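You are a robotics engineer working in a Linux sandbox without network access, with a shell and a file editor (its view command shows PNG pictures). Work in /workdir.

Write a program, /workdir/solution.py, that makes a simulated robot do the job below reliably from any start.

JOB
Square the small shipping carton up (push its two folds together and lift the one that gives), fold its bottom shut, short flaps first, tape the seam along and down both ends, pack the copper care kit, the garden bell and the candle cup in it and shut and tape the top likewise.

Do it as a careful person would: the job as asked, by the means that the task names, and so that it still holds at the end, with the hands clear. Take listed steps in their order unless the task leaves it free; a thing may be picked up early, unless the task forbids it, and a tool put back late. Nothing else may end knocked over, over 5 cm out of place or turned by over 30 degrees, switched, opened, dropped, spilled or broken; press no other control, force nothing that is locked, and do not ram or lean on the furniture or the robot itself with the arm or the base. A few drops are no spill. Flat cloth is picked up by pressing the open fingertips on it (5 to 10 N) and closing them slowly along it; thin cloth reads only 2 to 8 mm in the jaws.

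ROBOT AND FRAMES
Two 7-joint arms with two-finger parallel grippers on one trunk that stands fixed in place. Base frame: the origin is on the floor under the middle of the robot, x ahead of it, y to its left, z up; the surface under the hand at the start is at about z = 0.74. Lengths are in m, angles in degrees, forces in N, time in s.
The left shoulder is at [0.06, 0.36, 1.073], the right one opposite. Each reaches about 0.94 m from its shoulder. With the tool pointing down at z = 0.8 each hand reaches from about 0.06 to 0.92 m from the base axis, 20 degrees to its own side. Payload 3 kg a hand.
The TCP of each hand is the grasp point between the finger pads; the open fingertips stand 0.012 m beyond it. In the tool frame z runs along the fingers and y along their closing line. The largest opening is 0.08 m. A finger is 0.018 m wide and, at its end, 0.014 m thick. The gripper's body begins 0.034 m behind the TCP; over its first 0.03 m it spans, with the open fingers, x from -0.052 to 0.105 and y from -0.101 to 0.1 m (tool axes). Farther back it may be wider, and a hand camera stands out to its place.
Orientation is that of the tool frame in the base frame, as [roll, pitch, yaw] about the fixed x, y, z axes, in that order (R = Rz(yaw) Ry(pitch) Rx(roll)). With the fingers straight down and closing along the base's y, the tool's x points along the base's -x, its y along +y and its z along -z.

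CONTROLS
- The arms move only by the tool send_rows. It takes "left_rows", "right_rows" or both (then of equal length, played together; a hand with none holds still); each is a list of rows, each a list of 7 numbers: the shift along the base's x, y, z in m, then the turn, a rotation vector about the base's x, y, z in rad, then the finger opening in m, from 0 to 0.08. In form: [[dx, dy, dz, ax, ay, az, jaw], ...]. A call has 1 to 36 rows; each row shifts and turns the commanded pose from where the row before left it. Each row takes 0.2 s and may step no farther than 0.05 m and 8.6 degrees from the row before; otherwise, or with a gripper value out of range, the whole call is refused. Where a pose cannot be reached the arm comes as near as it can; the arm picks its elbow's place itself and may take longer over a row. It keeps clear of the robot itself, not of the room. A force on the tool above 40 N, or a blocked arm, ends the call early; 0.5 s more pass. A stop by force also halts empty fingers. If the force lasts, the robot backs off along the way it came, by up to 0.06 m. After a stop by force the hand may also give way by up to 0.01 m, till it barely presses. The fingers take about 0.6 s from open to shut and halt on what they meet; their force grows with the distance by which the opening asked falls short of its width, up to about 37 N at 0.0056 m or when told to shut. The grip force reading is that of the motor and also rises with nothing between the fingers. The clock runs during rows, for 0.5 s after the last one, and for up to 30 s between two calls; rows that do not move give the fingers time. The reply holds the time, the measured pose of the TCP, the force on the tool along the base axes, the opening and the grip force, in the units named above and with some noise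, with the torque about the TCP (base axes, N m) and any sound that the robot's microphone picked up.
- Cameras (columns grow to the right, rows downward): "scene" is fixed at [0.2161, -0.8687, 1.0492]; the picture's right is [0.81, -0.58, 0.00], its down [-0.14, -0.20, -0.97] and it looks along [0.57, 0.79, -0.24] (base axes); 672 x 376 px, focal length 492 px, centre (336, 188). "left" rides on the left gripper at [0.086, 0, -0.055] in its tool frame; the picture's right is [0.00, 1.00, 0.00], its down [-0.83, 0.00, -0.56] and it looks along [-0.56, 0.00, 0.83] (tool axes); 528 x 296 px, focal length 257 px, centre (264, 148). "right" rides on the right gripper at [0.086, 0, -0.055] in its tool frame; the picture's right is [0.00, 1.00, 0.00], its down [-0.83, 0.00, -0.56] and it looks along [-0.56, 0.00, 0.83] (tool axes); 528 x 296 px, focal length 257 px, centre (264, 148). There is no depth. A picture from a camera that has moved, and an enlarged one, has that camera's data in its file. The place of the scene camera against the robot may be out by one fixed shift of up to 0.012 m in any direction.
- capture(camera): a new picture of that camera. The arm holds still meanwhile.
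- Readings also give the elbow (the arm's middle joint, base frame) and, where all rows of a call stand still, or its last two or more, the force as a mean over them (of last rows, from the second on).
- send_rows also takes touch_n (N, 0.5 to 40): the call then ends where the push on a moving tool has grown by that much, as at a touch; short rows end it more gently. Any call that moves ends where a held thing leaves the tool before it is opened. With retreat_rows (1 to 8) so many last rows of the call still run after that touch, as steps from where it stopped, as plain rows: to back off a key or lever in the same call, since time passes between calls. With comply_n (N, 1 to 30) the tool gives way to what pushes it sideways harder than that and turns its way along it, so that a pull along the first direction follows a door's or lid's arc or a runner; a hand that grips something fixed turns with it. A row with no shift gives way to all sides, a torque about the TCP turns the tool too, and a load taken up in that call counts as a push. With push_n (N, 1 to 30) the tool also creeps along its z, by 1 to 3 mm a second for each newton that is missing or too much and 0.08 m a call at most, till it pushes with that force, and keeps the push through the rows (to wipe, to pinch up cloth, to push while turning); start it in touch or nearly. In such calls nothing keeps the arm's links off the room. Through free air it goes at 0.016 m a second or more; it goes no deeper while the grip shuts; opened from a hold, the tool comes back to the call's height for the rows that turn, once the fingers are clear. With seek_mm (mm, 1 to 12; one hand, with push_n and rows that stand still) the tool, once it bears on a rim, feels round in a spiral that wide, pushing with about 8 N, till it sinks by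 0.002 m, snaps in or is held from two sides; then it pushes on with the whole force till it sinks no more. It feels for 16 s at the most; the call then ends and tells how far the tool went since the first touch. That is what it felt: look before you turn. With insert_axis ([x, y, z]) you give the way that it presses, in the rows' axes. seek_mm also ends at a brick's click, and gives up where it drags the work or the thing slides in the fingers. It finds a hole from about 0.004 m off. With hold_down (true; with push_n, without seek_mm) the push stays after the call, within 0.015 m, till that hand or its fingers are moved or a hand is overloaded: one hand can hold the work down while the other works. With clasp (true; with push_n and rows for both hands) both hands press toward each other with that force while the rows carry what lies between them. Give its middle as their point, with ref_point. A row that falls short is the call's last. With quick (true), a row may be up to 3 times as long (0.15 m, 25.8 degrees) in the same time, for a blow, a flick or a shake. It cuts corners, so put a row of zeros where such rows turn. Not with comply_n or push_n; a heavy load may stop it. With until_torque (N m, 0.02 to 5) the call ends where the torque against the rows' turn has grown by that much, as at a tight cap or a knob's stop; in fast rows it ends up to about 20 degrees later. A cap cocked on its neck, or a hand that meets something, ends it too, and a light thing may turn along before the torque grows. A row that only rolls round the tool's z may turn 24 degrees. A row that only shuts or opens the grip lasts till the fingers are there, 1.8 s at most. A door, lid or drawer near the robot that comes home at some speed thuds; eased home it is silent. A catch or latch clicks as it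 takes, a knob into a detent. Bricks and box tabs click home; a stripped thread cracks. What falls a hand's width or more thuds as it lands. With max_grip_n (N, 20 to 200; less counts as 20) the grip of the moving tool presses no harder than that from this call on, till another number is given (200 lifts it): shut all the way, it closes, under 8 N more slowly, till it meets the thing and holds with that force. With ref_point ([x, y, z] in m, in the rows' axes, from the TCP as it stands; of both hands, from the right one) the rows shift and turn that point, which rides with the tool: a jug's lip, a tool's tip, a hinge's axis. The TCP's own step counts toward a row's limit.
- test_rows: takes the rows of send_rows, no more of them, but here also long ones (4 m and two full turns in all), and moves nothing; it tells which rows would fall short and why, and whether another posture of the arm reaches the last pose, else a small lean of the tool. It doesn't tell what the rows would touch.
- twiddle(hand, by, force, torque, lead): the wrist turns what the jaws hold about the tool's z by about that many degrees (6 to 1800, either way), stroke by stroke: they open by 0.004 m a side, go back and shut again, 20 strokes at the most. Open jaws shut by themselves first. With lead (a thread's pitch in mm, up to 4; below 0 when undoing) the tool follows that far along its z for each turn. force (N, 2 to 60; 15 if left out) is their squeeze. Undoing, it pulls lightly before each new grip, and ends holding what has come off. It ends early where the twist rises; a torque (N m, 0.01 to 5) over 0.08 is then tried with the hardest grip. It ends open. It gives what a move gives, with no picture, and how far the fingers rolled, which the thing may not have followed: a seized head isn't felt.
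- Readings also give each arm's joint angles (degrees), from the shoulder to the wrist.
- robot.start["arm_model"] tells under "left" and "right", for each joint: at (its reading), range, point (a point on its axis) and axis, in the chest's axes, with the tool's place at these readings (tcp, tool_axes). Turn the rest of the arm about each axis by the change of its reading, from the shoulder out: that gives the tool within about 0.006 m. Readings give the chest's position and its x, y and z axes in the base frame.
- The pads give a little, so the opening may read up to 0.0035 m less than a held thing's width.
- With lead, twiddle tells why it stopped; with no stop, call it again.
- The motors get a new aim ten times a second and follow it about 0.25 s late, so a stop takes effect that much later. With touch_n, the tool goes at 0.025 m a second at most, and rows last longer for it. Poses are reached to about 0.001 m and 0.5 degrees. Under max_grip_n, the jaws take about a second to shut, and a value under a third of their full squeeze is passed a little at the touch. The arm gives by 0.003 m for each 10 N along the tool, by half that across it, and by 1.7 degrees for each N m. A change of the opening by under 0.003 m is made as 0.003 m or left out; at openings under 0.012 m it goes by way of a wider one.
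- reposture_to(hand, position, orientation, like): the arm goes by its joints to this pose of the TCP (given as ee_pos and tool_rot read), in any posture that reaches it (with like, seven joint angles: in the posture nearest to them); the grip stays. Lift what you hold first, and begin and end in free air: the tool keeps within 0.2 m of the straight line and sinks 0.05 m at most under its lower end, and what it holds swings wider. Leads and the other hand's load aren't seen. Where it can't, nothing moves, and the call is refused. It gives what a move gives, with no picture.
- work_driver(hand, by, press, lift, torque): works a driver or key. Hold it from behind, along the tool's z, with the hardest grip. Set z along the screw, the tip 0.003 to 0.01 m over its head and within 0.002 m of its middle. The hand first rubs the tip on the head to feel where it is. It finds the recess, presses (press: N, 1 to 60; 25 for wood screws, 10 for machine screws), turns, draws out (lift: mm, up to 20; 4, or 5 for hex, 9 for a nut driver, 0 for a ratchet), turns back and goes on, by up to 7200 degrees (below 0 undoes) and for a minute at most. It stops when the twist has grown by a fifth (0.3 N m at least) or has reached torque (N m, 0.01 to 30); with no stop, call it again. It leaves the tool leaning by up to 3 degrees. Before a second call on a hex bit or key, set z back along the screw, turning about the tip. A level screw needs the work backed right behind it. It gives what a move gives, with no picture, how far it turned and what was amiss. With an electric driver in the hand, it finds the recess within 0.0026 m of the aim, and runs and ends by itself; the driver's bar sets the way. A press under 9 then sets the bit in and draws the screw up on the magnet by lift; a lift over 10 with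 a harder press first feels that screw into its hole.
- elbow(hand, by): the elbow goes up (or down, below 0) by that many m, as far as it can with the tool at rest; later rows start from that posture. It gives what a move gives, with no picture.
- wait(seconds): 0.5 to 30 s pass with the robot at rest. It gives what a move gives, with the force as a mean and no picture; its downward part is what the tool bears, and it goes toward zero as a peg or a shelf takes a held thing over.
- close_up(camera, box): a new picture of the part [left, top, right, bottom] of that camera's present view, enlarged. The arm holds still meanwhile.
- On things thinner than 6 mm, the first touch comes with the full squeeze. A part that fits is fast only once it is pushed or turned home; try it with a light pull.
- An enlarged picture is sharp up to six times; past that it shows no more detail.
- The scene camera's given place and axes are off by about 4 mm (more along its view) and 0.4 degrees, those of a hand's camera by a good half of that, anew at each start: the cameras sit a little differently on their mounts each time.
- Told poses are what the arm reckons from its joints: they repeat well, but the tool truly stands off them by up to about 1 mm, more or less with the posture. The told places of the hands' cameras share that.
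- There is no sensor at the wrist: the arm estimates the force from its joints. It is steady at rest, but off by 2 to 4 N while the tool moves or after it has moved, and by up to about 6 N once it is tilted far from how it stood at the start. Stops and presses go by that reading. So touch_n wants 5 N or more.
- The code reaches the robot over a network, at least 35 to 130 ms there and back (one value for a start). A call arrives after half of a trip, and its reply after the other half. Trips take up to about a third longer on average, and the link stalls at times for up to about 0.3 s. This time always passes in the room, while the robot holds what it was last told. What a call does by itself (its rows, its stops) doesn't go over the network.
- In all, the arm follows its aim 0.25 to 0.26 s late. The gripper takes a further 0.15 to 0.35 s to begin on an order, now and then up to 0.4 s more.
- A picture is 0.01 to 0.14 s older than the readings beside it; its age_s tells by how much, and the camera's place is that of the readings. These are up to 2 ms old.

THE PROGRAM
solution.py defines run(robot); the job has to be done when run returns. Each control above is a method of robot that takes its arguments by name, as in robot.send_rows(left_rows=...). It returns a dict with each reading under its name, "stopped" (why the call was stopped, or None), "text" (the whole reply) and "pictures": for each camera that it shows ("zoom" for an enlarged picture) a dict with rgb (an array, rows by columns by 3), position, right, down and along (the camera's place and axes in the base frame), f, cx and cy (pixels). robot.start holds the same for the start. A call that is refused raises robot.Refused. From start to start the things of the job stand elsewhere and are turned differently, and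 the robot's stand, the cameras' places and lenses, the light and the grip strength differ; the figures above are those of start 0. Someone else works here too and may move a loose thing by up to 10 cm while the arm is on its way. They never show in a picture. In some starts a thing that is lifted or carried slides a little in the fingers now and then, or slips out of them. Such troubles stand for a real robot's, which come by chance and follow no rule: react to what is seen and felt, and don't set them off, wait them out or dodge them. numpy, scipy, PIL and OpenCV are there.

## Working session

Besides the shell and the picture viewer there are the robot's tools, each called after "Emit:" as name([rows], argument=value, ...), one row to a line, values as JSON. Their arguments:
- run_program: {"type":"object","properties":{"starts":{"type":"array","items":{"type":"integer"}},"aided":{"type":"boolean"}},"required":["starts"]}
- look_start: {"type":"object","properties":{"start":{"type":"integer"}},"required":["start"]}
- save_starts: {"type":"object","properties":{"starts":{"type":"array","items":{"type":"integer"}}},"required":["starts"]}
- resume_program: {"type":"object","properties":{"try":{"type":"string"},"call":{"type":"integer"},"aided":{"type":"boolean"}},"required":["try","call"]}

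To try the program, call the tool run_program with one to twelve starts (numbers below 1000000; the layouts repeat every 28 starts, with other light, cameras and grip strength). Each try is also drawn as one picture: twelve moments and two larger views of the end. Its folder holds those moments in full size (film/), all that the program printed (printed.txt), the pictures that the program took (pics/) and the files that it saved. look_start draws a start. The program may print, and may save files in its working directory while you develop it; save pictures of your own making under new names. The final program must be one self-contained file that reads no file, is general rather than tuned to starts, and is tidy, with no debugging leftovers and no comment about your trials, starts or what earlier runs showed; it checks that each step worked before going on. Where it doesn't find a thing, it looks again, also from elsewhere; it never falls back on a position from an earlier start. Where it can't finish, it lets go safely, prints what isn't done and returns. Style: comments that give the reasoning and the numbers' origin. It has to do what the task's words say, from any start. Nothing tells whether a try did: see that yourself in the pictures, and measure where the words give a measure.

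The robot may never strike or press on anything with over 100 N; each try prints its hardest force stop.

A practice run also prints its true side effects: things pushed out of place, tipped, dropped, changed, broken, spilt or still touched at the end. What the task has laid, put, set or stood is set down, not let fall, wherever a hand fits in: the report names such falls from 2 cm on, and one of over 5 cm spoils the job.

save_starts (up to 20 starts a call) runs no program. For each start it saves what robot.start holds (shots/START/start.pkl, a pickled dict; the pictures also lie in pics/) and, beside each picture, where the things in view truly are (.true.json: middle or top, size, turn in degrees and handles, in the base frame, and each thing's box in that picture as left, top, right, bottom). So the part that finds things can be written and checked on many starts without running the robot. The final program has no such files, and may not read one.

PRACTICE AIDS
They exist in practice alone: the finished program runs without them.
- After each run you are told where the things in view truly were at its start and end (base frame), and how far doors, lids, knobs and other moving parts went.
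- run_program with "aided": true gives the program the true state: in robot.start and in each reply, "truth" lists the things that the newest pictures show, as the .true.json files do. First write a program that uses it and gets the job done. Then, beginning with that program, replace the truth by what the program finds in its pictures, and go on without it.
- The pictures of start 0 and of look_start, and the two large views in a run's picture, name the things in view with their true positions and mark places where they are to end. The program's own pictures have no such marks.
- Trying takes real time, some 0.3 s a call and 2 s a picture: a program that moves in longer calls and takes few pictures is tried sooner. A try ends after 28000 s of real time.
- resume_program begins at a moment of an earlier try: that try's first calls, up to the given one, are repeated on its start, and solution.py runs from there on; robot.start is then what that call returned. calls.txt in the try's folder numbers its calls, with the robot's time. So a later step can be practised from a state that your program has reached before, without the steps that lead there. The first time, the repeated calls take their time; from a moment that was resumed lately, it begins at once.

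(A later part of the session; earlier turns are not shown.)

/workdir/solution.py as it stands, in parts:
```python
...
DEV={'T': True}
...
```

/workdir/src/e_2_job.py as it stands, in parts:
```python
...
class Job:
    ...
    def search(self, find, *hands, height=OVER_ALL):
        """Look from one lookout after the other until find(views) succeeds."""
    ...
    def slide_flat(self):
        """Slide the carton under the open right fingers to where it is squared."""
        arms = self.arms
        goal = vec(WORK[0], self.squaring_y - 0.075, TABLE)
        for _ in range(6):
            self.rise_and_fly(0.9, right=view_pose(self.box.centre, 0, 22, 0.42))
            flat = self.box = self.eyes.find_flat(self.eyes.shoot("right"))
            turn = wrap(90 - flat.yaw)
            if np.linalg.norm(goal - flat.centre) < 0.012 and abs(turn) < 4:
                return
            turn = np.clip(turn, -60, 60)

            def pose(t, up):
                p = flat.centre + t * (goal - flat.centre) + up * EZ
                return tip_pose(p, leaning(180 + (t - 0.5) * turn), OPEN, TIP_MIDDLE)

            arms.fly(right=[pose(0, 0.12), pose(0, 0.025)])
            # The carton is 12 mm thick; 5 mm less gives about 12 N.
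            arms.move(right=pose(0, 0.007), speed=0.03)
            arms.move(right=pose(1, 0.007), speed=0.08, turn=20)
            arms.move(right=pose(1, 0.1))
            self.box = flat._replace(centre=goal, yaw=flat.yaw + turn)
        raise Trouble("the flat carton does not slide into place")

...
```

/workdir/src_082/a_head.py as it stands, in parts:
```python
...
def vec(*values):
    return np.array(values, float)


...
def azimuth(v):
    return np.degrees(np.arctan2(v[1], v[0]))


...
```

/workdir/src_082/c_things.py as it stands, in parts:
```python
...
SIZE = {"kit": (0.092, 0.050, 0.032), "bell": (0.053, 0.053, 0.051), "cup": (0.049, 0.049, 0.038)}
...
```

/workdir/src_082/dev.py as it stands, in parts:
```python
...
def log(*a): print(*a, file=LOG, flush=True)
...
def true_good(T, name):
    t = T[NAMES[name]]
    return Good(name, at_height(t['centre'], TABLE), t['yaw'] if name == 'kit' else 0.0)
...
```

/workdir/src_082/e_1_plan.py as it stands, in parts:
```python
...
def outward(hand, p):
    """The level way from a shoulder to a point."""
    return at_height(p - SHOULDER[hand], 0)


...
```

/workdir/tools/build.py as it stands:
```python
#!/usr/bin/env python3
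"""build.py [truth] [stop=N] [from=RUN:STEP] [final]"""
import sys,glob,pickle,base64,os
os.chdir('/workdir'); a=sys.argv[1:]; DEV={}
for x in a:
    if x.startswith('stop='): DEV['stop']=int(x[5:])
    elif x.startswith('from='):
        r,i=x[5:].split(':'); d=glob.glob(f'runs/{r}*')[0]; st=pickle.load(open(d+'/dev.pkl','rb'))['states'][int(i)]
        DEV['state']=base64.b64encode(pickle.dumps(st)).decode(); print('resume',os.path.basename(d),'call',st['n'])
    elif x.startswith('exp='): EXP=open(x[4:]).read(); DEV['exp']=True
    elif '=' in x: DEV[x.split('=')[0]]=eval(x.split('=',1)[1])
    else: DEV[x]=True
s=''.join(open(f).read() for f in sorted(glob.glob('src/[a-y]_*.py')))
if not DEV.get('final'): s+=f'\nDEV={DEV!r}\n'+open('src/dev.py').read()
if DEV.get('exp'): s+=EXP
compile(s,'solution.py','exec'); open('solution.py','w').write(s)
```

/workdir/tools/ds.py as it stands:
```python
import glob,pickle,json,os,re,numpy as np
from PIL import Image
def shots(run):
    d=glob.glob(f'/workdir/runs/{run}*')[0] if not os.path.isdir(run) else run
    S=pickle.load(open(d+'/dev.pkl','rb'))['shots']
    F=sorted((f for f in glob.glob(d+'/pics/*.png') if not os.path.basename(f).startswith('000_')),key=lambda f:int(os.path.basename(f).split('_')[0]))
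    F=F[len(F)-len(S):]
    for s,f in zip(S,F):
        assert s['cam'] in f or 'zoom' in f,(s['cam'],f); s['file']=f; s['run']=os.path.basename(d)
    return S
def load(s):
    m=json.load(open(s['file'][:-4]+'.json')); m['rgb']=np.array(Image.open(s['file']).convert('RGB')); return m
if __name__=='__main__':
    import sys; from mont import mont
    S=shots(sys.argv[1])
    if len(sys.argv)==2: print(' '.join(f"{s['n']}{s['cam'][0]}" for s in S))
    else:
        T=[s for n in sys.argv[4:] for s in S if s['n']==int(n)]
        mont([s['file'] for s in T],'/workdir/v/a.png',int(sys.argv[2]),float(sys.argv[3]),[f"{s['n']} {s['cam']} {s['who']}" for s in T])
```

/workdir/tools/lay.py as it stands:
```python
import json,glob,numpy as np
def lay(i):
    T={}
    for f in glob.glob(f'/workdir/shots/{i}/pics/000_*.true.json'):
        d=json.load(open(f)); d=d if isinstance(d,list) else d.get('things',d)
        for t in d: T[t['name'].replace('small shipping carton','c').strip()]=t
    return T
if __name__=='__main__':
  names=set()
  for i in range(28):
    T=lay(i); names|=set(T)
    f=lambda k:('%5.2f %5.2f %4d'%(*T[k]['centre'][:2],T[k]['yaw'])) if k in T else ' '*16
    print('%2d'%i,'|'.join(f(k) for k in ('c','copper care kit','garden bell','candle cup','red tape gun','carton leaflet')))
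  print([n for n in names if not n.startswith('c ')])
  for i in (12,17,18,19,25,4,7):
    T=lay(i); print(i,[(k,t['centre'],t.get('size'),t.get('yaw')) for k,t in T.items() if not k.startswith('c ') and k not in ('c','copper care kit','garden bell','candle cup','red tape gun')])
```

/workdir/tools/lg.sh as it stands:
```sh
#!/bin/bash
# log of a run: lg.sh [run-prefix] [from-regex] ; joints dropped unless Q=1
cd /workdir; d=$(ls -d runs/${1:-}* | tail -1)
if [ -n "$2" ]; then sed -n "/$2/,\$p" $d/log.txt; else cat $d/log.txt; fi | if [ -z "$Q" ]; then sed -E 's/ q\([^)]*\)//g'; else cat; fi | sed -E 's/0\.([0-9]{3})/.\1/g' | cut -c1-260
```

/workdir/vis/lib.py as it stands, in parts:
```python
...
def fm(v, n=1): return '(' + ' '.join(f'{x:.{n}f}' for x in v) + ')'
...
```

View /workdir/runs/085_start59/film.png

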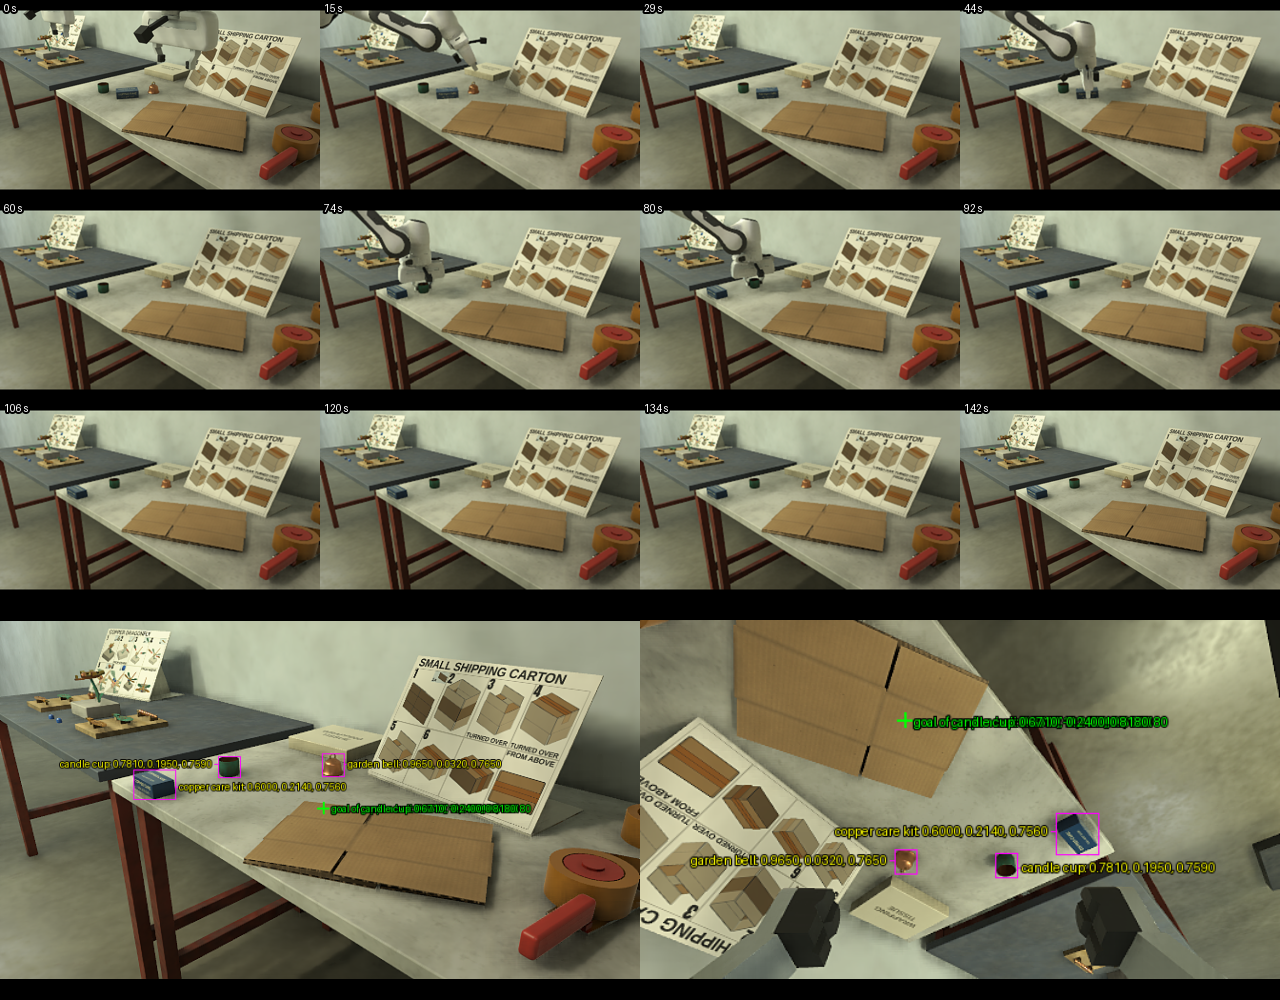

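```bash
cd /workdir; tools/lg.sh 085_start61 "== 2" | grep -E "find_flat|!!|==|slide_flat" | head -48 | cut -c1-150; cat vis/t19.py
```

```text
== 2 square the carton up (call 37)
38 [65] slide_flat:1432<square_up:1465 R p(.647 -.174 1.057) F(1 -2 -0) T(0.09 0.12 0.07) g79.9/0 
   > find_flat lying (.7297 -.1706) yaw 112.9 shear -88.0 flaps (0 0 0 0) err (-1.6 5.5) -0.1
40 [68] slide_flat:1443<square_up:1465 R p(.730 -.171 .778) F(-0 -0 1) T(0.05 0.03 0.01) g79.9/0 
41 [69] slide_flat:1445<square_up:1465 R p(.731 -.170 .765) F(-3 -2 12) T(-0.13 0.12 0.13) g79.9/0 
42 [71] slide_flat:1446<square_up:1465 R p(.683 -.146 .764) F(4 -3 11) T(0.16 0.08 0.19) g79.9/0 
43 [72] slide_flat:1447<square_up:1465 R p(.680 -.146 .851) F(1 0 -0) T(-0.13 0.24 0.00) g79.9/0 
44 [74] slide_flat:1432<square_up:1465 R p(.596 -.146 1.057) F(-0 -2 -0) T(0.21 -0.04 -0.02) g79.9/0 
   > find_flat lying (.6806 -.1476) yaw 97.5 shear -88.0 flaps (0 0 0 0) err (-1.5 4.8) 0.5
46 [77] slide_flat:1443<square_up:1465 R p(.680 -.148 .777) F(0 1 1) T(-0.14 0.05 0.11) g79.9/0 
47 [78] slide_flat:1445<square_up:1465 R p(.681 -.148 .764) F(-2 -2 12) T(-0.23 0.24 0.26) g79.9/0 
48 [79] slide_flat:1446<square_up:1465 R p(.682 -.145 .764) F(0 -1 9) T(0.12 0.08 0.28) g79.9/0 
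49 [80] slide_flat:1447<square_up:1465 R p(.680 -.146 .852) F(1 0 1) T(0.05 0.23 0.06) g79.9/0 
50 [82] slide_flat:1432<square_up:1465 R p(.595 -.145 1.058) F(1 -0 0) T(0.06 0.10 -0.12) g79.9/0 
   > find_flat lying (.6799 -.1460) yaw 96.4 shear -88.0 flaps (0 0 0 0) err (-0.9 4.6) 0.4
52 [85] slide_flat:1443<square_up:1465 R p(.680 -.146 .777) F(1 -1 0) T(-0.05 0.17 0.11) g79.9/0 
53 [87] slide_flat:1445<square_up:1465 R p(.680 -.146 .764) F(-4 -0 12) T(-0.21 0.03 0.17) g79.9/0 
54 [88] slide_flat:1446<square_up:1465 R p(.681 -.145 .765) F(2 -0 12) T(-0.20 0.16 0.28) g79.9/0 
55 [89] slide_flat:1447<square_up:1465 R p(.679 -.145 .853) F(1 -0 1) T(0.05 0.23 -0.01) g79.9/0 
56 [91] slide_flat:1432<square_up:1465 R p(.595 -.146 1.058) F(1 -2 1) T(0.19 0.11 -0.09) g79.9/0 
   > find_flat lying (.6803 -.1451) yaw 95.6 shear -88.0 flaps (0 0 0 0) err (-2.6 5.4) -0.4
58 [94] slide_flat:1443<square_up:1465 R p(.681 -.145 .777) F(2 1 1) T(-0.13 0.27 -0.04) g79.9/0 
59 [95] slide_flat:1445<square_up:1465 R p(.681 -.145 .764) F(-0 -1 10) T(-0.23 0.23 0.06) g79.9/0 
60 [96] slide_flat:1446<square_up:1465 R p(.682 -.145 .764) F(3 1 9) T(-0.37 0.02 0.26) g79.9/0 
61 [98] slide_flat:1447<square_up:1465 R p(.680 -.145 .853) F(1 2 2) T(-0.17 0.15 0.01) g79.9/0 
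62 [100] slide_flat:1432<square_up:1465 R p(.595 -.146 1.058) F(0 -1 2) T(0.13 0.11 -0.03) g79.9/0 
   > find_flat lying (.6791 -.1455) yaw 95.2 shear -88.0 flaps (0 0 0 0) err (-1.5 5.2) 0.2
64 [103] slide_flat:1443<square_up:1465 R p(.679 -.146 .777) F(1 0 2) T(-0.05 0.16 -0.01) g79.9/0 
65 [104] slide_flat:1445<square_up:1465 R p(.680 -.146 .764) F(-2 -3 12) T(-0.13 0.32 0.11) g79.9/0 
66 [105] slide_flat:1446<square_up:1465 R p(.682 -.146 .764) F(1 -2 13) T(-0.15 0.19 0.21) g79.9/0 
67 [106] slide_flat:1447<square_up:1465 R p(.680 -.146 .852) F(1 1 0) T(-0.27 0.20 -0.10) g79.9/0 
68 [108] slide_flat:1432<square_up:1465 R p(.596 -.146 1.057) F(1 -0 0) T(0.04 0.07 -0.01) g79.9/0 
   > find_flat lying (.6793 -.1453) yaw 94.9 shear -88.0 flaps (0 0 0 0) err (-2.2 5.4) -0.1
70 [111] slide_flat:1443<square_up:1465 R p(.680 -.145 .777) F(0 -1 1) T(0.00 -0.02 0.07) g79.9/0 
71 [112] slide_flat:1445<square_up:1465 R p(.680 -.145 .764) F(-3 -1 13) T(-0.31 0.29 0.09) g79.9/0 
72 [113] slide_flat:1446<square_up:1465 R p(.681 -.145 .764) F(-0 0 10) T(-0.21 0.10 0.35) g79.9/0 
73 [115] slide_flat:1447<square_up:1465 R p(.679 -.146 .853) F(2 -1 0) T(0.11 0.15 -0.07) g79.9/0 
!! recover <run_path>.Trouble: the flat carton does not slide into place
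   > find_flat lying (.6772 -.1480) yaw 94.2 shear -88.0 flaps (0 0 0 0) err (-3.1 2.8) 0.2
81 [129] slide_flat:1432<square_up:1465 R p(.593 -.147 1.058) F(-0 0 0) T(0.02 -0.03 -0.09) g79.9/0 
   > find_flat lying (.6797 -.1457) yaw 94.4 shear -88.0 flaps (0 0 0 0) err (-0.6 5.2) 0.4
83 [132] slide_flat:1443<square_up:1465 R p(.680 -.146 .777) F(2 -2 1) T(0.14 0.25 0.11) g79.9/0 
84 [133] slide_flat:1445<square_up:1465 R p(.680 -.146 .764) F(-2 -2 13) T(-0.28 0.27 0.15) g79.9/0 
85 [134] slide_flat:1446<square_up:1465 R p(.682 -.146 .764) F(1 -2 12) T(-0.38 0.27 0.16) g79.9/0 
86 [136] slide_flat:1447<square_up:1465 R p(.680 -.146 .852) F(0 0 1) T(0.00 0.18 -0.03) g79.9/0 
87 [138] slide_flat:1432<square_up:1465 R p(.595 -.146 1.057) F(0 -1 -1) T(0.19 0.16 -0.08) g79.9/0 
   > find_flat lying (.6792 -.1450) yaw 94.1 shear -88.0 flaps (0 0 0 0) err (-2.0 4.8) 0.1
89 [141] slide_flat:1443<square_up:1465 R p(.679 -.145 .777) F(0 0 1) T(0.03 0.16 0.08) g79.9/0 
exec(open('/workdir/vis/lib.py').read())
from lay import lay
from collections import Counter
LEFT={13:.35,0:.3,17:.3,5:.45,9:.4,1:.4,10:.35,11:.4,12:.35,14:.3,15:.3,2:.35,3:.35,4:.4,6:.35,7:.39,8:.35,16:.3,18:.35,19:.45,20:.45,21:.45,23:.45,24:.4,26:.3,27:.4,22:.45,25:.35}
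class FA:
    def can_fly(s,hand,way): return all(strain(hand,p)<1.33 for p in way)
    def move(s,**k): pass
    def fly(s,**k): pass
    def shifted(s,*a): return None
class SJ(Job):
    def __init__(s,goods,left,sq,box,rng,pm):
        s.arms=FA(); s.goods=goods; s.left_edge=left; s.squaring_y=sq; s.box=box; s.held={}; s.moves=[]; s.rng=rng; s.pm=pm; s.shift=''
    def look_at_goods(s,n): pass
    def rise_and_fly(s,**k): pass
    def rest(s,*h): pass
    def take(s,hand,good,grasp):
        if s.pm and s.rng.random()<0.5:
            for _ in range(50):
                g=good._replace(centre=good.centre+s.rng.uniform(.05,.1)*heading(s.rng.uniform(0,360)),yaw=good.yaw+s.rng.uniform(-25,25))
                fl=Obstacle(s.box.centre,s.box.yaw,(0.37,0.26,0.02),False)
                if room_around(g,s.obstacles(g.name)+[fl])>0.01 and g.centre[1]<s.left_edge-0.04 and g.centre[0]>0.56 and min(np.linalg.norm(outward(h,g.centre)) for h in HANDS)<0.9:
                    s.goods[g.name]=g; s.pm=0; s.shift=g.name; raise Trouble('moved')
        s.t=(good,grasp)
    def set_down(s,hand,goal):
        good,grasp=s.t; T=goal.R@grasp.R.T
        s.goods[good.name]=good._replace(centre=at_height(goal.p+T@(good.centre-grasp.p),TABLE)+np.r_[s.rng.normal(0,0.003,2),0],yaw=good.yaw+azimuth(T[:,0])); s.moves.append(hand[0]+good.name[0])
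    def drag(s,hand,good):
        f=s.arms.move
        def mv(speed,**k):
            w=k[hand]
            if isinstance(w,list): s.goods['kit']=good._replace(centre=good.centre+w[1].p-w[0].p); s.moves.append('DRAG')
        s.arms.move=mv
        try: return Job.drag(s,hand,good)
        finally: s.arms.move=f
rng=np.random.default_rng(int(sys.argv[2]) if len(sys.argv)>2 else 0); C=Counter(); t0=time.time()
for rep in range(int(sys.argv[1])):
  for i in range(28):
    T=lay(i); goods={n:true_good(T,n) for n in SIZE}
    box=true_flat(T) if 'c' in T else Box('lying',vec(.7,-.25,TABLE),90.,FLAT_SHEAR)
    sq={22:-0.012,19:-0.06,11:-0.07,5:-0.08,27:-0.05}.get(i,-0.11)
    J=SJ(goods,LEFT[i],sq,box,rng,rep>0); err=None
    for tr in range(3):
        try: J.park_goods(); err=None; break
        except Trouble as e: err=str(e)
    C[len(J.moves) if not err else 'fail']+=1
    if rep==0 or err or len(J.moves)>4 or 'DRAG' in J.moves: print(rep,i,J.shift,' '.join(J.moves),err or '',*[f'{n} {fm(g.centre[:2],2)} {wrap(g.yaw,180):.0f}' for n,g in J.goods.items()] if err or len(J.moves)>4 else '')
print(C,time.time()-t0)
```

```bash
cd /workdir; python3 - <<'E'
import glob,re
for d in sorted(glob.glob('runs/08[25]*')+glob.glob('runs/07[01]*')):
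    L=open(d+'/log.txt').read().split('\n'); ys=[]
    for a,b in zip(L,L[1:]):
        if 'slide_flat' in a and 'find_flat lying' in b:
            m=re.search(r'\(([-.\d]+) ([-.\d]+)\) yaw ([-.\d]+)',b); ys.append(f'{float(m[3]):.1f}')
    print(d[5:],*ys,end=' | ')
E
```

```text
070_start1 86.0 92.3 | 070_start10 80.6 92.8 | 070_start11 82.6 85.9 87.7 | 070_start12 98.9 96.5 93.3 | 070_start14 77.5 88.0 | 070_start15 | 070_start2 89.7 85.1 88.3 | 070_start3 115.7 92.1 | 070_start4 89.6 86.9 | 070_start6 90.0 86.4 | 070_start7 89.2 88.5 | 070_start8 106.4 92.4 | 071_start15 67.0 86.1 | 071_start16 | 071_start18 106.9 93.5 93.6 | 071_start19 89.8 90.4 | 071_start20 90.0 88.9 | 071_start21 103.2 92.0 | 071_start23 84.9 89.8 90.4 | 071_start24 | 071_start26 89.2 87.8 | 071_start27 | 071_start6 90.0 87.6 | 071_start7 89.2 83.1 87.3 | 082_start13 114.6 91.4 | 082_start16 73.6 89.0 | 082_start22 96.0 90.1 | 082_start24 90.3 89.0 | 082_start25 47.6 74.0 83.1 87.8 | 082_start26 89.2 84.4 88.6 | 082_start27 105.6 90.4 | 082_start28 100.3 93.7 | 082_start34 89.8 88.5 | 082_start35 89.2 89.5 | 082_start43 66.8 86.9 | 082_start45 82.9 89.9 | 085_start26 89.2 90.3 | 085_start57 | 085_start58 89.7 90.4 | 085_start59 | 085_start60 90.0 89.3 | 085_start61 112.9 97.5 96.4 95.6 95.2 94.9 94.4 94.1 93.8 | 085_start64 106.2 93.0 | 085_start65 73.0 88.4 | 085_start66 80.8 80.7 86.7 | 085_start67 82.4 89.4 | 085_start68 99.0 100.4 94.5 93.8 | 085_start70 77.3 82.2 88.6 | 
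```

```bash
cd /workdir; python3 - <<'E'
p='src/e_2_job.py'; s=open(p).read()
s=s.replace("            turn = np.clip(turn, -60, 60)\n","            turn = np.clip(turn + np.clip(turn, -3, 3), -60, 60)      # it lags the fingers by 3 degrees\n")
open(p,'w').write(s)
E
cat > vis/t26.py <<'E'
exec(open('/workdir/vis/lib.py').read())
import re
for d in sorted(glob.glob('runs/08[25]*')+glob.glob('runs/07[01]*')+glob.glob('runs/069*')):
    L=open(d+'/log.txt').read().split('\n'); nt=0
    for i,l in enumerate(L):
        if re.match(r'\d+ .* take:',l) and 'find_good' in L[i+1]: nt+=1
        m=re.search(r'the (\w+) is not (where it was|between the fingers|in sight)|came down on the (\w+)',l)
        if l.startswith('!!') and m and (m[1] or m[3]) in SIZE:
            name=m[1] or m[3]
            def pos(ls): 
                for x in ls:
                    k=re.search(rf'find_good {name} \(([-.\d]+) ([-.\d]+)\)',x)
                    if k: yield vec(float(k[1]),float(k[2]),0.74)
            b=list(pos(L[:i])); a=next(pos(L[i:]),None)
            if a is None: continue
            b=next((x for x in b[::-1] if np.linalg.norm(x-a)>0.02),None)
            if b is None: continue
            print(d[5:],name,'take#',nt,[x for x in L[:i] if x.startswith('==')][-1][:8],fm(b[:2],3),fm(a[:2],3),f'd {np.linalg.norm(a-b):.3f} az {azimuth(a-b):.0f} out {np.linalg.norm(outward("left",b)):.2f}->{np.linalg.norm(outward("left",a)):.2f}', m[2])
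from lay import lay
for i in range(28):
    T=lay(i); print(i,*[f'{n} {np.linalg.norm(outward("left",true_good(T,n).centre)):.2f}' for n in ('bell','cup','kit')],end=' | ')
E
python3 vis/t26.py
```

```text
069_start9 bell take# 5 == 10 pa (0.785 0.200) (0.821 0.266) d 0.076 az 61 out 0.74->0.77 where it was
070_start1 bell take# 5 == 10 pa (0.774 0.259) (0.781 0.318) d 0.060 az 83 out 0.72->0.72 between the fingers
070_start12 kit take# 3 == 1 mov (0.674 0.160) (0.686 0.085) d 0.076 az -81 out 0.65->0.68 None
070_start2 bell take# 4 == 10 pa (0.740 0.301) (0.682 0.303) d 0.058 az 178 out 0.68->0.62 None
070_start4 kit take# 3 == 9 pac (0.594 0.216) (0.599 0.128) d 0.088 az -87 out 0.55->0.59 between the fingers
071_start18 bell take# 5 == 10 pa (0.783 0.197) (0.842 0.185) d 0.060 az -11 out 0.74->0.80 where it was
071_start19 kit take# 2 == 1 mov (0.688 0.219) (0.742 0.270) d 0.074 az 44 out 0.64->0.69 None
071_start20 bell take# 3 == 10 pa (0.799 0.231) (0.816 0.309) d 0.080 az 78 out 0.75->0.76 between the fingers
071_start24 cup take# 3 == 1 mov (0.859 0.165) (0.912 0.094) d 0.089 az -53 out 0.82->0.89 between the fingers
071_start27 cup take# 2 == 1 mov (0.893 0.205) (0.943 0.224) d 0.053 az 20 out 0.85->0.89 between the fingers
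082_start24 bell take# 1 == 1 mov (0.730 0.128) (0.792 0.149) d 0.066 az 19 out 0.71->0.76 where it was
082_start27 kit take# 3 == 1 mov (0.673 0.142) (0.694 0.073) d 0.072 az -73 out 0.65->0.70 between the fingers
082_start45 kit take# 4 == 1 mov (0.701 0.086) (0.773 0.033) d 0.090 az -36 out 0.70->0.78 None
085_start26 cup take# 2 == 1 mov (0.712 -0.077) (0.721 -0.002) d 0.075 az 83 out 0.78->0.75 None
085_start59 bell take# 1 == 1 mov (0.868 0.015) (0.962 0.035) d 0.096 az 12 out 0.88->0.96 between the fingers
085_start65 cup take# 2 == 1 mov (0.553 0.142) (0.600 0.073) d 0.083 az -56 out 0.54->0.61 between the fingers
085_start70 cup take# 2 == 1 mov (0.571 0.004) (0.589 0.075) d 0.073 az 75 out 0.62->0.60 between the fingers
0 bell 0.70 cup 0.83 kit 0.68 | 1 bell 0.68 cup 0.78 kit 0.62 | 2 bell 0.76 cup 0.76 kit 0.67 | 3 bell 0.88 cup 0.67 kit 0.75 | 4 bell 0.84 cup 0.73 kit 0.68 | 5 bell 0.74 cup 0.60 kit 0.67 | 6 bell 0.83 cup 0.70 kit 0.74 | 7 bell 0.79 cup 0.65 kit 0.75 | 8 bell 0.85 cup 0.63 kit 0.76 | 9 bell 0.80 cup 0.54 kit 0.66 | 10 bell 0.75 cup 0.59 kit 0.64 | 11 bell 0.67 cup 0.59 kit 0.79 | 12 bell 0.78 cup 0.79 kit 0.65 | 13 bell 0.73 cup 0.63 kit 0.85 | 14 bell 0.80 cup 0.62 kit 0.67 | 15 bell 0.91 cup 0.63 kit 0.71 | 16 bell 0.72 cup 0.69 kit 0.61 | 17 bell 0.73 cup 0.68 kit 0.73 | 18 bell 0.74 cup 0.81 kit 0.67 | 19 bell 0.56 cup 0.77 kit 0.65 | 20 bell 0.78 cup 0.51 kit 0.66 | 21 bell 0.84 cup 0.61 kit 0.73 | 22 bell 0.66 cup 0.58 kit 0.77 | 23 bell 0.70 cup 0.69 kit 0.81 | 24 bell 0.71 cup 0.82 kit 0.65 | 25 bell 0.80 cup 0.74 kit 0.63 | 26 bell 0.72 cup 0.79 kit 0.65 | 27 bell 0.81 cup 0.85 kit 0.65 | 
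```

```bash
cd /workdir; sed -i -E 's/^(\s+self\.met = \w+)$/\1  # DEV/; /self\.roll = view/d' src/d_2_eyes.py; python3 - <<'E'
p='tools/build.py'; s=open(p).read()
s=s.replace("if not DEV.get('final'): s+=","if DEV.get('final'): s=''.join(l for l in s.splitlines(True) if not l.rstrip().endswith('# DEV'))\nelse: s+=")
open(p,'w').write(s)
E
grep -n "DEV" src/[a-y]_*.py; awk 'length>112 {print FILENAME": "FNR": "length}' src/[a-y]_*.py; python3 tools/build.py final; wc solution.py; python3 -m pyflakes solution.py 2>&1 | head
```

```text
src/d_2_eyes.py:124:        self.met = top  # DEV
src/d_2_eyes.py:226:        self.met = top  # DEV
src/d_2_eyes.py:267:            self.met = met  # DEV
src/d_2_eyes.py:297:        self.met = met  # DEV
src/d_1_views.py: 52: 115
src/d_2_eyes.py: 57: 118
src/d_2_eyes.py: 89: 123
src/d_2_eyes.py: 98: 123
src/d_2_eyes.py: 108: 120
src/d_2_eyes.py: 142: 121
src/d_2_eyes.py: 144: 117
src/e_1_plan.py: 122: 113
src/e_1b_roller.py: 36: 113
src/e_2_job.py: 96: 119
src/e_2_job.py: 212: 116
src/e_2_job.py: 267: 114
src/e_2_job.py: 403: 116
src/e_2_job.py: 408: 113
src/e_2_job.py: 410: 121
src/e_2_job.py: 517: 115
src/e_2_job.py: 564: 125
src/e_2_job.py: 668: 117
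 1839 11133 91657 solution.py
python3.13: No module named pyflakes
```

Emit:
run_program(starts=[113,115,116,120,127,129,131,133,134,137,138,139])

```text
start 113: the program ran to its end; ended at 736 s after 406 calls; force stops 0; side effects: none; picture: runs/086_start113/film.png
truly, at the start (base frame, m): small shipping carton middle [0.722, -0.187, 0.742], turned -94.0 degrees; copper care kit middle [0.641, 0.145, 0.756], turned -134.0 degrees; small shipping carton inside top [0.673, -0.184, 0.818], turned -94.0 degrees; garden bell middle [0.636, 0.006, 0.765], turned -126.0 degrees; candle cup middle [0.807, 0.145, 0.759], turned -129.0 degrees; small shipping carton back bottom flap middle [0.618, -0.33, 0.751], turned to 0.0 degrees (shut 90.0, open 0.0); small shipping carton right bottom flap middle [0.62, -0.365, 0.744], turned to -0.0 degrees (shut 90.0, open 0.0); small shipping carton front bottom flap middle [0.628, -0.181, 0.742], turned to 0.0 degrees (shut 90.0, open 0.0); small shipping carton left bottom flap middle [0.635, -0.146, 0.748], turned to 0.0 degrees (shut 90.0, open 0.0); small shipping carton back wall middle [0.712, -0.336, 0.751], turned to 178.0 degrees (shut 90.0, open 0.0); small shipping carton left wall middle [0.724, -0.152, 0.748], turned to 2.0 degrees (shut 90.0, open 0.0)
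truly, at the end (base frame, m): small shipping carton middle [0.678, -0.023, 0.797], turned 0.0 degrees; small shipping carton front top flap middle [0.678, -0.061, 0.853], turned to 90.4 degrees (shut 90.0, open 0.0); small shipping carton left top flap middle [0.608, -0.099, 0.846], turned to 95.4 degrees (shut 90.0, open 0.0); small shipping carton back top flap middle [0.685, -0.139, 0.853], turned to 90.1 degrees (shut 90.0, open 0.0); small shipping carton left wall middle [0.57, -0.101, 0.797], turned to 87.4 degrees (shut 90.0, open 0.0); small shipping carton back wall middle [0.685, -0.177, 0.797], turned to 92.6 degrees (shut 90.0, open 0.0)
truly, parts that move: small shipping carton back bottom flap turns from 90 (shut) to 0 (open) degrees: 0 at the start, -4.5 to 90.5 on the way, 90 at the end; small shipping carton right bottom flap turns from 90 (shut) to 0 (open) degrees: -0 at the start, -0 to 163.9 on the way, 93.5 at the end; small shipping carton front bottom flap turns from 90 (shut) to 0 (open) degrees: 0 at the start, 0 to 90.4 on the way, 90 at the end; small shipping carton left bottom flap turns from 90 (shut) to 0 (open) degrees: 0 at the start, 0 to 157.4 on the way, 90.3 at the end; small shipping carton back wall turns from 90 (shut) to 0 (open) degrees: 178 at the start, 49.5 to 178 on the way, 92.6 at the end; small shipping carton left wall turns from 90 (shut) to 0 (open) degrees: 2 at the start, 2 to 130.5 on the way, 87.4 at the end; small shipping carton left top flap turns from 90 (shut) to 0 (open) degrees: 0 at the start, 0 to 160.6 on the way, 95.4 at the end; small shipping carton front top flap turns from 90 (shut) to 0 (open) degrees: 0 at the start, -119.2 to 90.4 on the way, 90.4 at the end
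The goods are packed and the carton is taped at both ends.

start 115: the program ran to its end; ended at 732 s after 395 calls; force stops 0; side effects: none; picture: runs/086_start115/film.png
truly, at the start (base frame, m): copper care kit middle [0.749, 0.054, 0.756], turned -32.0 degrees; small shipping carton inside top [0.671, -0.24, 0.818], turned -64.0 degrees; garden bell middle [0.868, 0.016, 0.765], turned -12.0 degrees; candle cup middle [0.707, 0.174, 0.759], turned -45.0 degrees; small shipping carton left bottom flap middle [0.619, -0.226, 0.748], turned to 0.0 degrees (shut 90.0, open 0.0); small shipping carton front bottom flap middle [0.631, -0.26, 0.742], turned to 0.0 degrees (shut 90.0, open 0.0); small shipping carton back bottom flap middle [0.696, -0.394, 0.751], turned to 0.0 degrees (shut 90.0, open 0.0); small shipping carton left wall middle [0.7, -0.187, 0.748], turned to 2.0 degrees (shut 90.0, open 0.0); small shipping carton right bottom flap middle [0.715, -0.424, 0.744], turned to -0.0 degrees (shut 90.0, open 0.0); small shipping carton back wall middle [0.781, -0.354, 0.751], turned to 178.0 degrees (shut 90.0, open 0.0); small shipping carton left top flap middle [0.781, -0.148, 0.748], turned to 0.0 degrees (shut 90.0, open 0.0); small shipping carton front top flap middle [0.8, -0.178, 0.742], turned to 0.0 degrees (shut 90.0, open 0.0); small shipping carton back top flap middle [0.865, -0.313, 0.751], turned to 0.0 degrees (shut 90.0, open 0.0); narrow gold wing middle [0.71, 0.815, 0.774], turned -90.0 degrees; red tape gun middle [0.793, -0.597, 0.769], turned -8.0 degrees
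truly, at the end (base frame, m): small shipping carton middle [0.677, -0.024, 0.797], turned 1.0 degrees; small shipping carton front top flap middle [0.678, -0.062, 0.853], turned to 90.4 degrees (shut 90.0, open 0.0); small shipping carton left top flap middle [0.608, -0.1, 0.847], turned to 93.8 degrees (shut 90.0, open 0.0); small shipping carton back top flap middle [0.685, -0.139, 0.853], turned to 90.1 degrees (shut 90.0, open 0.0); small shipping carton left wall middle [0.57, -0.102, 0.797], turned to 87.5 degrees (shut 90.0, open 0.0); small shipping carton back wall middle [0.686, -0.177, 0.797], turned to 92.5 degrees (shut 90.0, open 0.0)
truly, parts that move: small shipping carton left bottom flap turns from 90 (shut) to 0 (open) degrees: 0 at the start, 0 to 162.6 on the way, 93.1 at the end; small shipping carton front bottom flap turns from 90 (shut) to 0 (open) degrees: 0 at the start, 0 to 90.5 on the way, 90 at the end; small shipping carton back bottom flap turns from 90 (shut) to 0 (open) degrees: 0 at the start, -5.7 to 90.4 on the way, 90 at the end; small shipping carton left wall turns from 90 (shut) to 0 (open) degrees: 2 at the start, 2 to 130.7 on the way, 87.5 at the end; small shipping carton right bottom flap turns from 90 (shut) to 0 (open) degrees: -0 at the start, -0 to 155 on the way, 89.7 at the end; small shipping carton back wall turns from 90 (shut) to 0 (open) degrees: 178 at the start, 49.3 to 178 on the way, 92.5 at the end; small shipping carton left top flap turns from 90 (shut) to 0 (open) degrees: 0 at the start, 0 to 158.1 on the way, 93.8 at the end; small shipping carton front top flap turns from 90 (shut) to 0 (open) degrees: 0 at the start, -120.3 to 90.4 on the way, 90.4 at the end
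The goods are packed and the carton is taped at both ends.

start 116: the program ran to its end; ended at 742 s after 395 calls; force stops 0; side effects: none; picture: runs/086_start116/film.png
truly, at the start (base frame, m): small shipping carton middle [0.74, -0.125, 0.742], turned -90.0 degrees; copper care kit middle [0.681, 0.082, 0.756], turned -103.0 degrees; small shipping carton inside top [0.69, -0.125, 0.818], turned -90.0 degrees; garden bell middle [0.877, 0.151, 0.765], turned -125.0 degrees; candle cup middle [0.784, 0.282, 0.759], turned -101.0 degrees; small shipping carton back bottom flap middle [0.646, -0.275, 0.751], turned to 0.0 degrees (shut 90.0, open 0.0); small shipping carton right bottom flap middle [0.65, -0.31, 0.744], turned to -0.0 degrees (shut 90.0, open 0.0); small shipping carton back wall middle [0.74, -0.275, 0.751], turned to 178.0 degrees (shut 90.0, open 0.0); small shipping carton right wall middle [0.74, -0.31, 0.744], turned to 2.0 degrees (shut 90.0, open 0.0); small shipping carton front bottom flap middle [0.646, -0.125, 0.742], turned to 0.0 degrees (shut 90.0, open 0.0); small shipping carton back top flap middle [0.834, -0.275, 0.751], turned to 0.0 degrees (shut 90.0, open 0.0); small shipping carton right top flap middle [0.83, -0.31, 0.744], turned to -0.0 degrees (shut 90.0, open 0.0); small shipping carton left bottom flap middle [0.65, -0.09, 0.748], turned to 0.0 degrees (shut 90.0, open 0.0); small shipping carton left wall middle [0.74, -0.09, 0.748], turned to 2.0 degrees (shut 90.0, open 0.0); red tape gun middle [0.774, -0.556, 0.769], turned 10.0 degrees; small shipping carton front top flap middle [0.834, -0.125, 0.742], turned to 0.0 degrees (shut 90.0, open 0.0)
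truly, at the end (base frame, m): small shipping carton middle [0.676, -0.023, 0.797], turned 1.0 degrees; small shipping carton front top flap middle [0.676, -0.061, 0.853], turned to 90.4 degrees (shut 90.0, open 0.0); small shipping carton left top flap middle [0.606, -0.099, 0.847], turned to 93.1 degrees (shut 90.0, open 0.0); small shipping carton back top flap middle [0.684, -0.138, 0.853], turned to 90.2 degrees (shut 90.0, open 0.0); small shipping carton left wall middle [0.568, -0.102, 0.797], turned to 87.5 degrees (shut 90.0, open 0.0); small shipping carton back wall middle [0.685, -0.176, 0.797], turned to 92.5 degrees (shut 90.0, open 0.0)
truly, parts that move: small shipping carton back bottom flap turns from 90 (shut) to 0 (open) degrees: 0 at the start, -5.1 to 90.4 on the way, 90 at the end; small shipping carton right bottom flap turns from 90 (shut) to 0 (open) degrees: -0 at the start, -0 to 159.6 on the way, 91.2 at the end; small shipping carton back wall turns from 90 (shut) to 0 (open) degrees: 178 at the start, 49.9 to 178 on the way, 92.5 at the end; small shipping carton right wall turns from 90 (shut) to 0 (open) degrees: 2 at the start, 2 to 130.1 on the way, 87.5 at the end; small shipping carton front bottom flap turns from 90 (shut) to 0 (open) degrees: 0 at the start, 0 to 90.4 on the way, 90 at the end; small shipping carton back top flap turns from 90 (shut) to 0 (open) degrees: 0 at the start, -119.1 to 90.5 on the way, 90.2 at the end; small shipping carton right top flap turns from 90 (shut) to 0 (open) degrees: -0 at the start, -0 to 161.7 on the way, 96.1 at the end; small shipping carton left bottom flap turns from 90 (shut) to 0 (open) degrees: 0 at the start, 0 to 159.8 on the way, 91.7 at the end
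The goods are packed and the carton is taped at both ends.

start 120: the program ran to its end; ended at 680 s after 378 calls; force stops 0; side effects: none; picture: runs/086_start120/film.png
truly, at the start (base frame, m): small shipping carton middle [0.691, -0.146, 0.742], turned -74.0 degrees; copper care kit middle [0.8, 0.209, 0.756], turned -37.0 degrees; small shipping carton inside top [0.644, -0.16, 0.818], turned -74.0 degrees; garden bell middle [0.849, 0.036, 0.765], turned -115.0 degrees; candle cup middle [0.674, 0.238, 0.759], turned 140.0 degrees; small shipping carton front bottom flap middle [0.601, -0.172, 0.742], turned to 0.0 degrees (shut 90.0, open 0.0); small shipping carton back bottom flap middle [0.643, -0.316, 0.751], turned to 0.0 degrees (shut 90.0, open 0.0); small shipping carton left bottom flap middle [0.595, -0.137, 0.748], turned to 0.0 degrees (shut 90.0, open 0.0); small shipping carton right bottom flap middle [0.656, -0.349, 0.744], turned to -0.0 degrees (shut 90.0, open 0.0); small shipping carton left wall middle [0.681, -0.112, 0.748], turned to 2.0 degrees (shut 90.0, open 0.0); small shipping carton back wall middle [0.733, -0.29, 0.751], turned to 178.0 degrees (shut 90.0, open 0.0); small shipping carton right wall middle [0.743, -0.324, 0.744], turned to 2.0 degrees (shut 90.0, open 0.0)
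truly, at the end (base frame, m): small shipping carton middle [0.677, -0.023, 0.797], turned 1.0 degrees; small shipping carton front top flap middle [0.677, -0.061, 0.853], turned to 90.4 degrees (shut 90.0, open 0.0); small shipping carton left top flap middle [0.607, -0.099, 0.847], turned to 94.0 degrees (shut 90.0, open 0.0); small shipping carton back top flap middle [0.685, -0.138, 0.853], turned to 90.2 degrees (shut 90.0, open 0.0); small shipping carton left wall middle [0.569, -0.101, 0.797], turned to 87.4 degrees (shut 90.0, open 0.0); small shipping carton back wall middle [0.685, -0.177, 0.797], turned to 92.6 degrees (shut 90.0, open 0.0)
truly, parts that move: small shipping carton front bottom flap turns from 90 (shut) to 0 (open) degrees: 0 at the start, 0 to 90.4 on the way, 90 at the end; small shipping carton back bottom flap turns from 90 (shut) to 0 (open) degrees: 0 at the start, -4.2 to 90.4 on the way, 90 at the end; small shipping carton left bottom flap turns from 90 (shut) to 0 (open) degrees: 0 at the start, 0 to 160.1 on the way, 91.5 at the end; small shipping carton right bottom flap turns from 90 (shut) to 0 (open) degrees: -0 at the start, -0 to 158.8 on the way, 90.7 at the end; small shipping carton left wall turns from 90 (shut) to 0 (open) degrees: 2 at the start, 2 to 129.9 on the way, 87.4 at the end; small shipping carton back wall turns from 90 (shut) to 0 (open) degrees: 178 at the start, 50.1 to 178 on the way, 92.6 at the end; small shipping carton right wall turns from 90 (shut) to 0 (open) degrees: 2 at the start, 2 to 129.9 on the way, 87.4 at the end; small shipping carton left top flap turns from 90 (shut) to 0 (open) degrees: 0 at the start, 0 to 158.4 on the way, 94 at the end
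The goods are packed and the carton is taped at both ends.

start 127: the program ran to its end; ended at 741 s after 424 calls; force stops 0; side effects: none; picture: runs/086_start127/film.png
truly, at the start (base frame, m): small shipping carton middle [0.716, -0.172, 0.742], turned -113.0 degrees; copper care kit middle [0.702, 0.065, 0.756], turned -130.0 degrees; small shipping carton inside top [0.671, -0.153, 0.818], turned -113.0 degrees; garden bell middle [0.879, -0.043, 0.765], turned 36.0 degrees; candle cup middle [0.664, 0.196, 0.759], turned -12.0 degrees; small shipping carton back bottom flap middle [0.571, -0.273, 0.751], turned to 0.0 degrees (shut 90.0, open 0.0); small shipping carton back wall middle [0.658, -0.31, 0.751], turned to 178.0 degrees (shut 90.0, open 0.0); small shipping carton right bottom flap middle [0.561, -0.307, 0.744], turned to -0.0 degrees (shut 90.0, open 0.0); small shipping carton right wall middle [0.644, -0.343, 0.744], turned to 2.0 degrees (shut 90.0, open 0.0); small shipping carton back top flap middle [0.744, -0.347, 0.751], turned to 0.0 degrees (shut 90.0, open 0.0); small shipping carton right top flap middle [0.727, -0.378, 0.744], turned to -0.0 degrees (shut 90.0, open 0.0); small shipping carton front bottom flap middle [0.63, -0.135, 0.742], turned to 0.0 degrees (shut 90.0, open 0.0); small shipping carton left bottom flap middle [0.647, -0.105, 0.748], turned to 0.0 degrees (shut 90.0, open 0.0); small shipping carton left wall middle [0.73, -0.14, 0.748], turned to 2.0 degrees (shut 90.0, open 0.0); small shipping carton front top flap middle [0.803, -0.209, 0.742], turned to 0.0 degrees (shut 90.0, open 0.0); small shipping carton left top flap middle [0.813, -0.175, 0.748], turned to 0.0 degrees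 (shut 90.0, open 0.0)
truly, at the end (base frame, m): small shipping carton middle [0.678, -0.023, 0.797], turned 0.0 degrees; small shipping carton front top flap middle [0.678, -0.062, 0.853], turned to 90.4 degrees (shut 90.0, open 0.0); small shipping carton left top flap middle [0.607, -0.099, 0.847], turned to 93.9 degrees (shut 90.0, open 0.0); small shipping carton back top flap middle [0.684, -0.139, 0.853], turned to 90.2 degrees (shut 90.0, open 0.0); small shipping carton left wall middle [0.569, -0.1, 0.797], turned to 87.5 degrees (shut 90.0, open 0.0); small shipping carton back wall middle [0.684, -0.177, 0.797], turned to 92.5 degrees (shut 90.0, open 0.0)
truly, parts that move: small shipping carton back bottom flap turns from 90 (shut) to 0 (open) degrees: 0 at the start, -5.2 to 90.4 on the way, 90 at the end; small shipping carton back wall turns from 90 (shut) to 0 (open) degrees: 178 at the start, 49.7 to 178 on the way, 92.5 at the end; small shipping carton right bottom flap turns from 90 (shut) to 0 (open) degrees: -0 at the start, -0 to 158.5 on the way, 90.6 at the end; small shipping carton right wall turns from 90 (shut) to 0 (open) degrees: 2 at the start, 2 to 130.3 on the way, 87.5 at the end; small shipping carton back top flap turns from 90 (shut) to 0 (open) degrees: 0 at the start, -120.9 to 90.4 on the way, 90.2 at the end; small shipping carton right top flap turns from 90 (shut) to 0 (open) degrees: -0 at the start, -0 to 159.5 on the way, 94.6 at the end; small shipping carton front bottom flap turns from 90 (shut) to 0 (open) degrees: 0 at the start, 0 to 90.4 on the way, 90 at the end; small shipping carton left bottom flap turns from 90 (shut) to 0 (open) degrees: 0 at the start, 0 to 158.8 on the way, 90.9 at the end
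Trying to pack the cup: the cup is not between the fingers
The goods are packed and the carton is taped at both ends.

start 129: the program ran to its end; ended at 769 s after 433 calls; force stops 0; side effects: none; picture: runs/086_start129/film.png
truly, at the start (base frame, m): small shipping carton middle [0.648, -0.185, 0.742], turned -97.0 degrees; copper care kit middle [0.732, 0.086, 0.756], turned 4.0 degrees; small shipping carton inside top [0.599, -0.179, 0.818], turned -97.0 degrees; garden bell middle [0.688, -0.007, 0.765], turned 62.0 degrees; candle cup middle [0.722, 0.187, 0.759], turned -130.0 degrees; small shipping carton back bottom flap middle [0.537, -0.323, 0.751], turned to 0.0 degrees (shut 90.0, open 0.0); small shipping carton right bottom flap middle [0.536, -0.358, 0.744], turned to -0.0 degrees (shut 90.0, open 0.0); small shipping carton back wall middle [0.63, -0.334, 0.751], turned to 178.0 degrees (shut 90.0, open 0.0); small shipping carton front bottom flap middle [0.555, -0.174, 0.742], turned to 0.0 degrees (shut 90.0, open 0.0); small shipping carton left bottom flap middle [0.563, -0.139, 0.748], turned to 0.0 degrees (shut 90.0, open 0.0); small shipping carton left wall middle [0.652, -0.15, 0.748], turned to 2.0 degrees (shut 90.0, open 0.0); small shipping carton back top flap middle [0.723, -0.345, 0.751], turned to 0.0 degrees (shut 90.0, open 0.0); small shipping carton front top flap middle [0.741, -0.197, 0.742], turned to 0.0 degrees (shut 90.0, open 0.0); small shipping carton left top flap middle [0.742, -0.161, 0.748], turned to 0.0 degrees (shut 90.0, open 0.0)
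truly, at the end (base frame, m): small shipping carton middle [0.676, -0.022, 0.797], turned 1.0 degrees; small shipping carton front top flap middle [0.677, -0.06, 0.853], turned to 90.4 degrees (shut 90.0, open 0.0); small shipping carton left top flap middle [0.607, -0.098, 0.846], turned to 94.2 degrees (shut 90.0, open 0.0); small shipping carton back top flap middle [0.685, -0.137, 0.853], turned to 90.1 degrees (shut 90.0, open 0.0); small shipping carton left wall middle [0.569, -0.1, 0.797], turned to 87.4 degrees (shut 90.0, open 0.0); small shipping carton back wall middle [0.685, -0.175, 0.797], turned to 92.6 degrees (shut 90.0, open 0.0)
truly, parts that move: small shipping carton back bottom flap turns from 90 (shut) to 0 (open) degrees: 0 at the start, -4.7 to 90.4 on the way, 90 at the end; small shipping carton right bottom flap turns from 90 (shut) to 0 (open) degrees: -0 at the start, -0 to 156.3 on the way, 89.9 at the end; small shipping carton back wall turns from 90 (shut) to 0 (open) degrees: 178 at the start, 49.4 to 178 on the way, 92.6 at the end; small shipping carton front bottom flap turns from 90 (shut) to 0 (open) degrees: 0 at the start, 0 to 90.5 on the way, 90 at the end; small shipping carton left bottom flap turns from 90 (shut) to 0 (open) degrees: 0 at the start, 0 to 162.3 on the way, 93 at the end; small shipping carton left wall turns from 90 (shut) to 0 (open) degrees: 2 at the start, 2 to 130.6 on the way, 87.4 at the end; small shipping carton back top flap turns from 90 (shut) to 0 (open) degrees: 0 at the start, -121.2 to 90.4 on the way, 90.1 at the end; small shipping carton front top flap turns from 90 (shut) to 0 (open) degrees: 0 at the start, -119 to 90.4 on the way, 90.4 at the end
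The goods are packed and the carton is taped at both ends.

start 131: the program ran to its end; ended at 713 s after 394 calls; force stops 0; side effects: none; picture: runs/086_start131/film.png
truly, at the start (base frame, m): small shipping carton middle [0.69, -0.075, 0.742], turned -90.0 degrees; copper care kit middle [0.69, 0.22, 0.756], turned -10.0 degrees; small shipping carton inside top [0.64, -0.075, 0.818], turned -90.0 degrees; garden bell middle [0.592, 0.172, 0.765], turned 28.0 degrees; candle cup middle [0.819, 0.252, 0.759], turned 115.0 degrees; small shipping carton back bottom flap middle [0.596, -0.225, 0.751], turned to 0.0 degrees (shut 90.0, open 0.0); small shipping carton right bottom flap middle [0.6, -0.26, 0.744], turned to -0.0 degrees (shut 90.0, open 0.0); small shipping carton back wall middle [0.69, -0.225, 0.751], turned to 178.0 degrees (shut 90.0, open 0.0); small shipping carton front bottom flap middle [0.596, -0.075, 0.742], turned to 0.0 degrees (shut 90.0, open 0.0); small shipping carton left bottom flap middle [0.6, -0.04, 0.748], turned to 0.0 degrees (shut 90.0, open 0.0); small shipping carton back top flap middle [0.784, -0.225, 0.751], turned to 0.0 degrees (shut 90.0, open 0.0); small shipping carton left wall middle [0.69, -0.04, 0.748], turned to 2.0 degrees (shut 90.0, open 0.0); small shipping carton front top flap middle [0.784, -0.075, 0.742], turned to 0.0 degrees (shut 90.0, open 0.0); small shipping carton left top flap middle [0.78, -0.04, 0.748], turned to 0.0 degrees (shut 90.0, open 0.0); red tape gun middle [0.724, -0.506, 0.769], turned 10.0 degrees
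truly, at the end (base frame, m): small shipping carton middle [0.676, -0.022, 0.797], turned 1.0 degrees; small shipping carton front top flap middle [0.676, -0.061, 0.853], turned to 90.4 degrees (shut 90.0, open 0.0); small shipping carton left top flap middle [0.606, -0.099, 0.846], turned to 94.7 degrees (shut 90.0, open 0.0); small shipping carton back top flap middle [0.683, -0.138, 0.853], turned to 90.2 degrees (shut 90.0, open 0.0); small shipping carton left wall middle [0.568, -0.101, 0.797], turned to 87.5 degrees (shut 90.0, open 0.0); small shipping carton back wall middle [0.684, -0.176, 0.797], turned to 92.5 degrees (shut 90.0, open 0.0)
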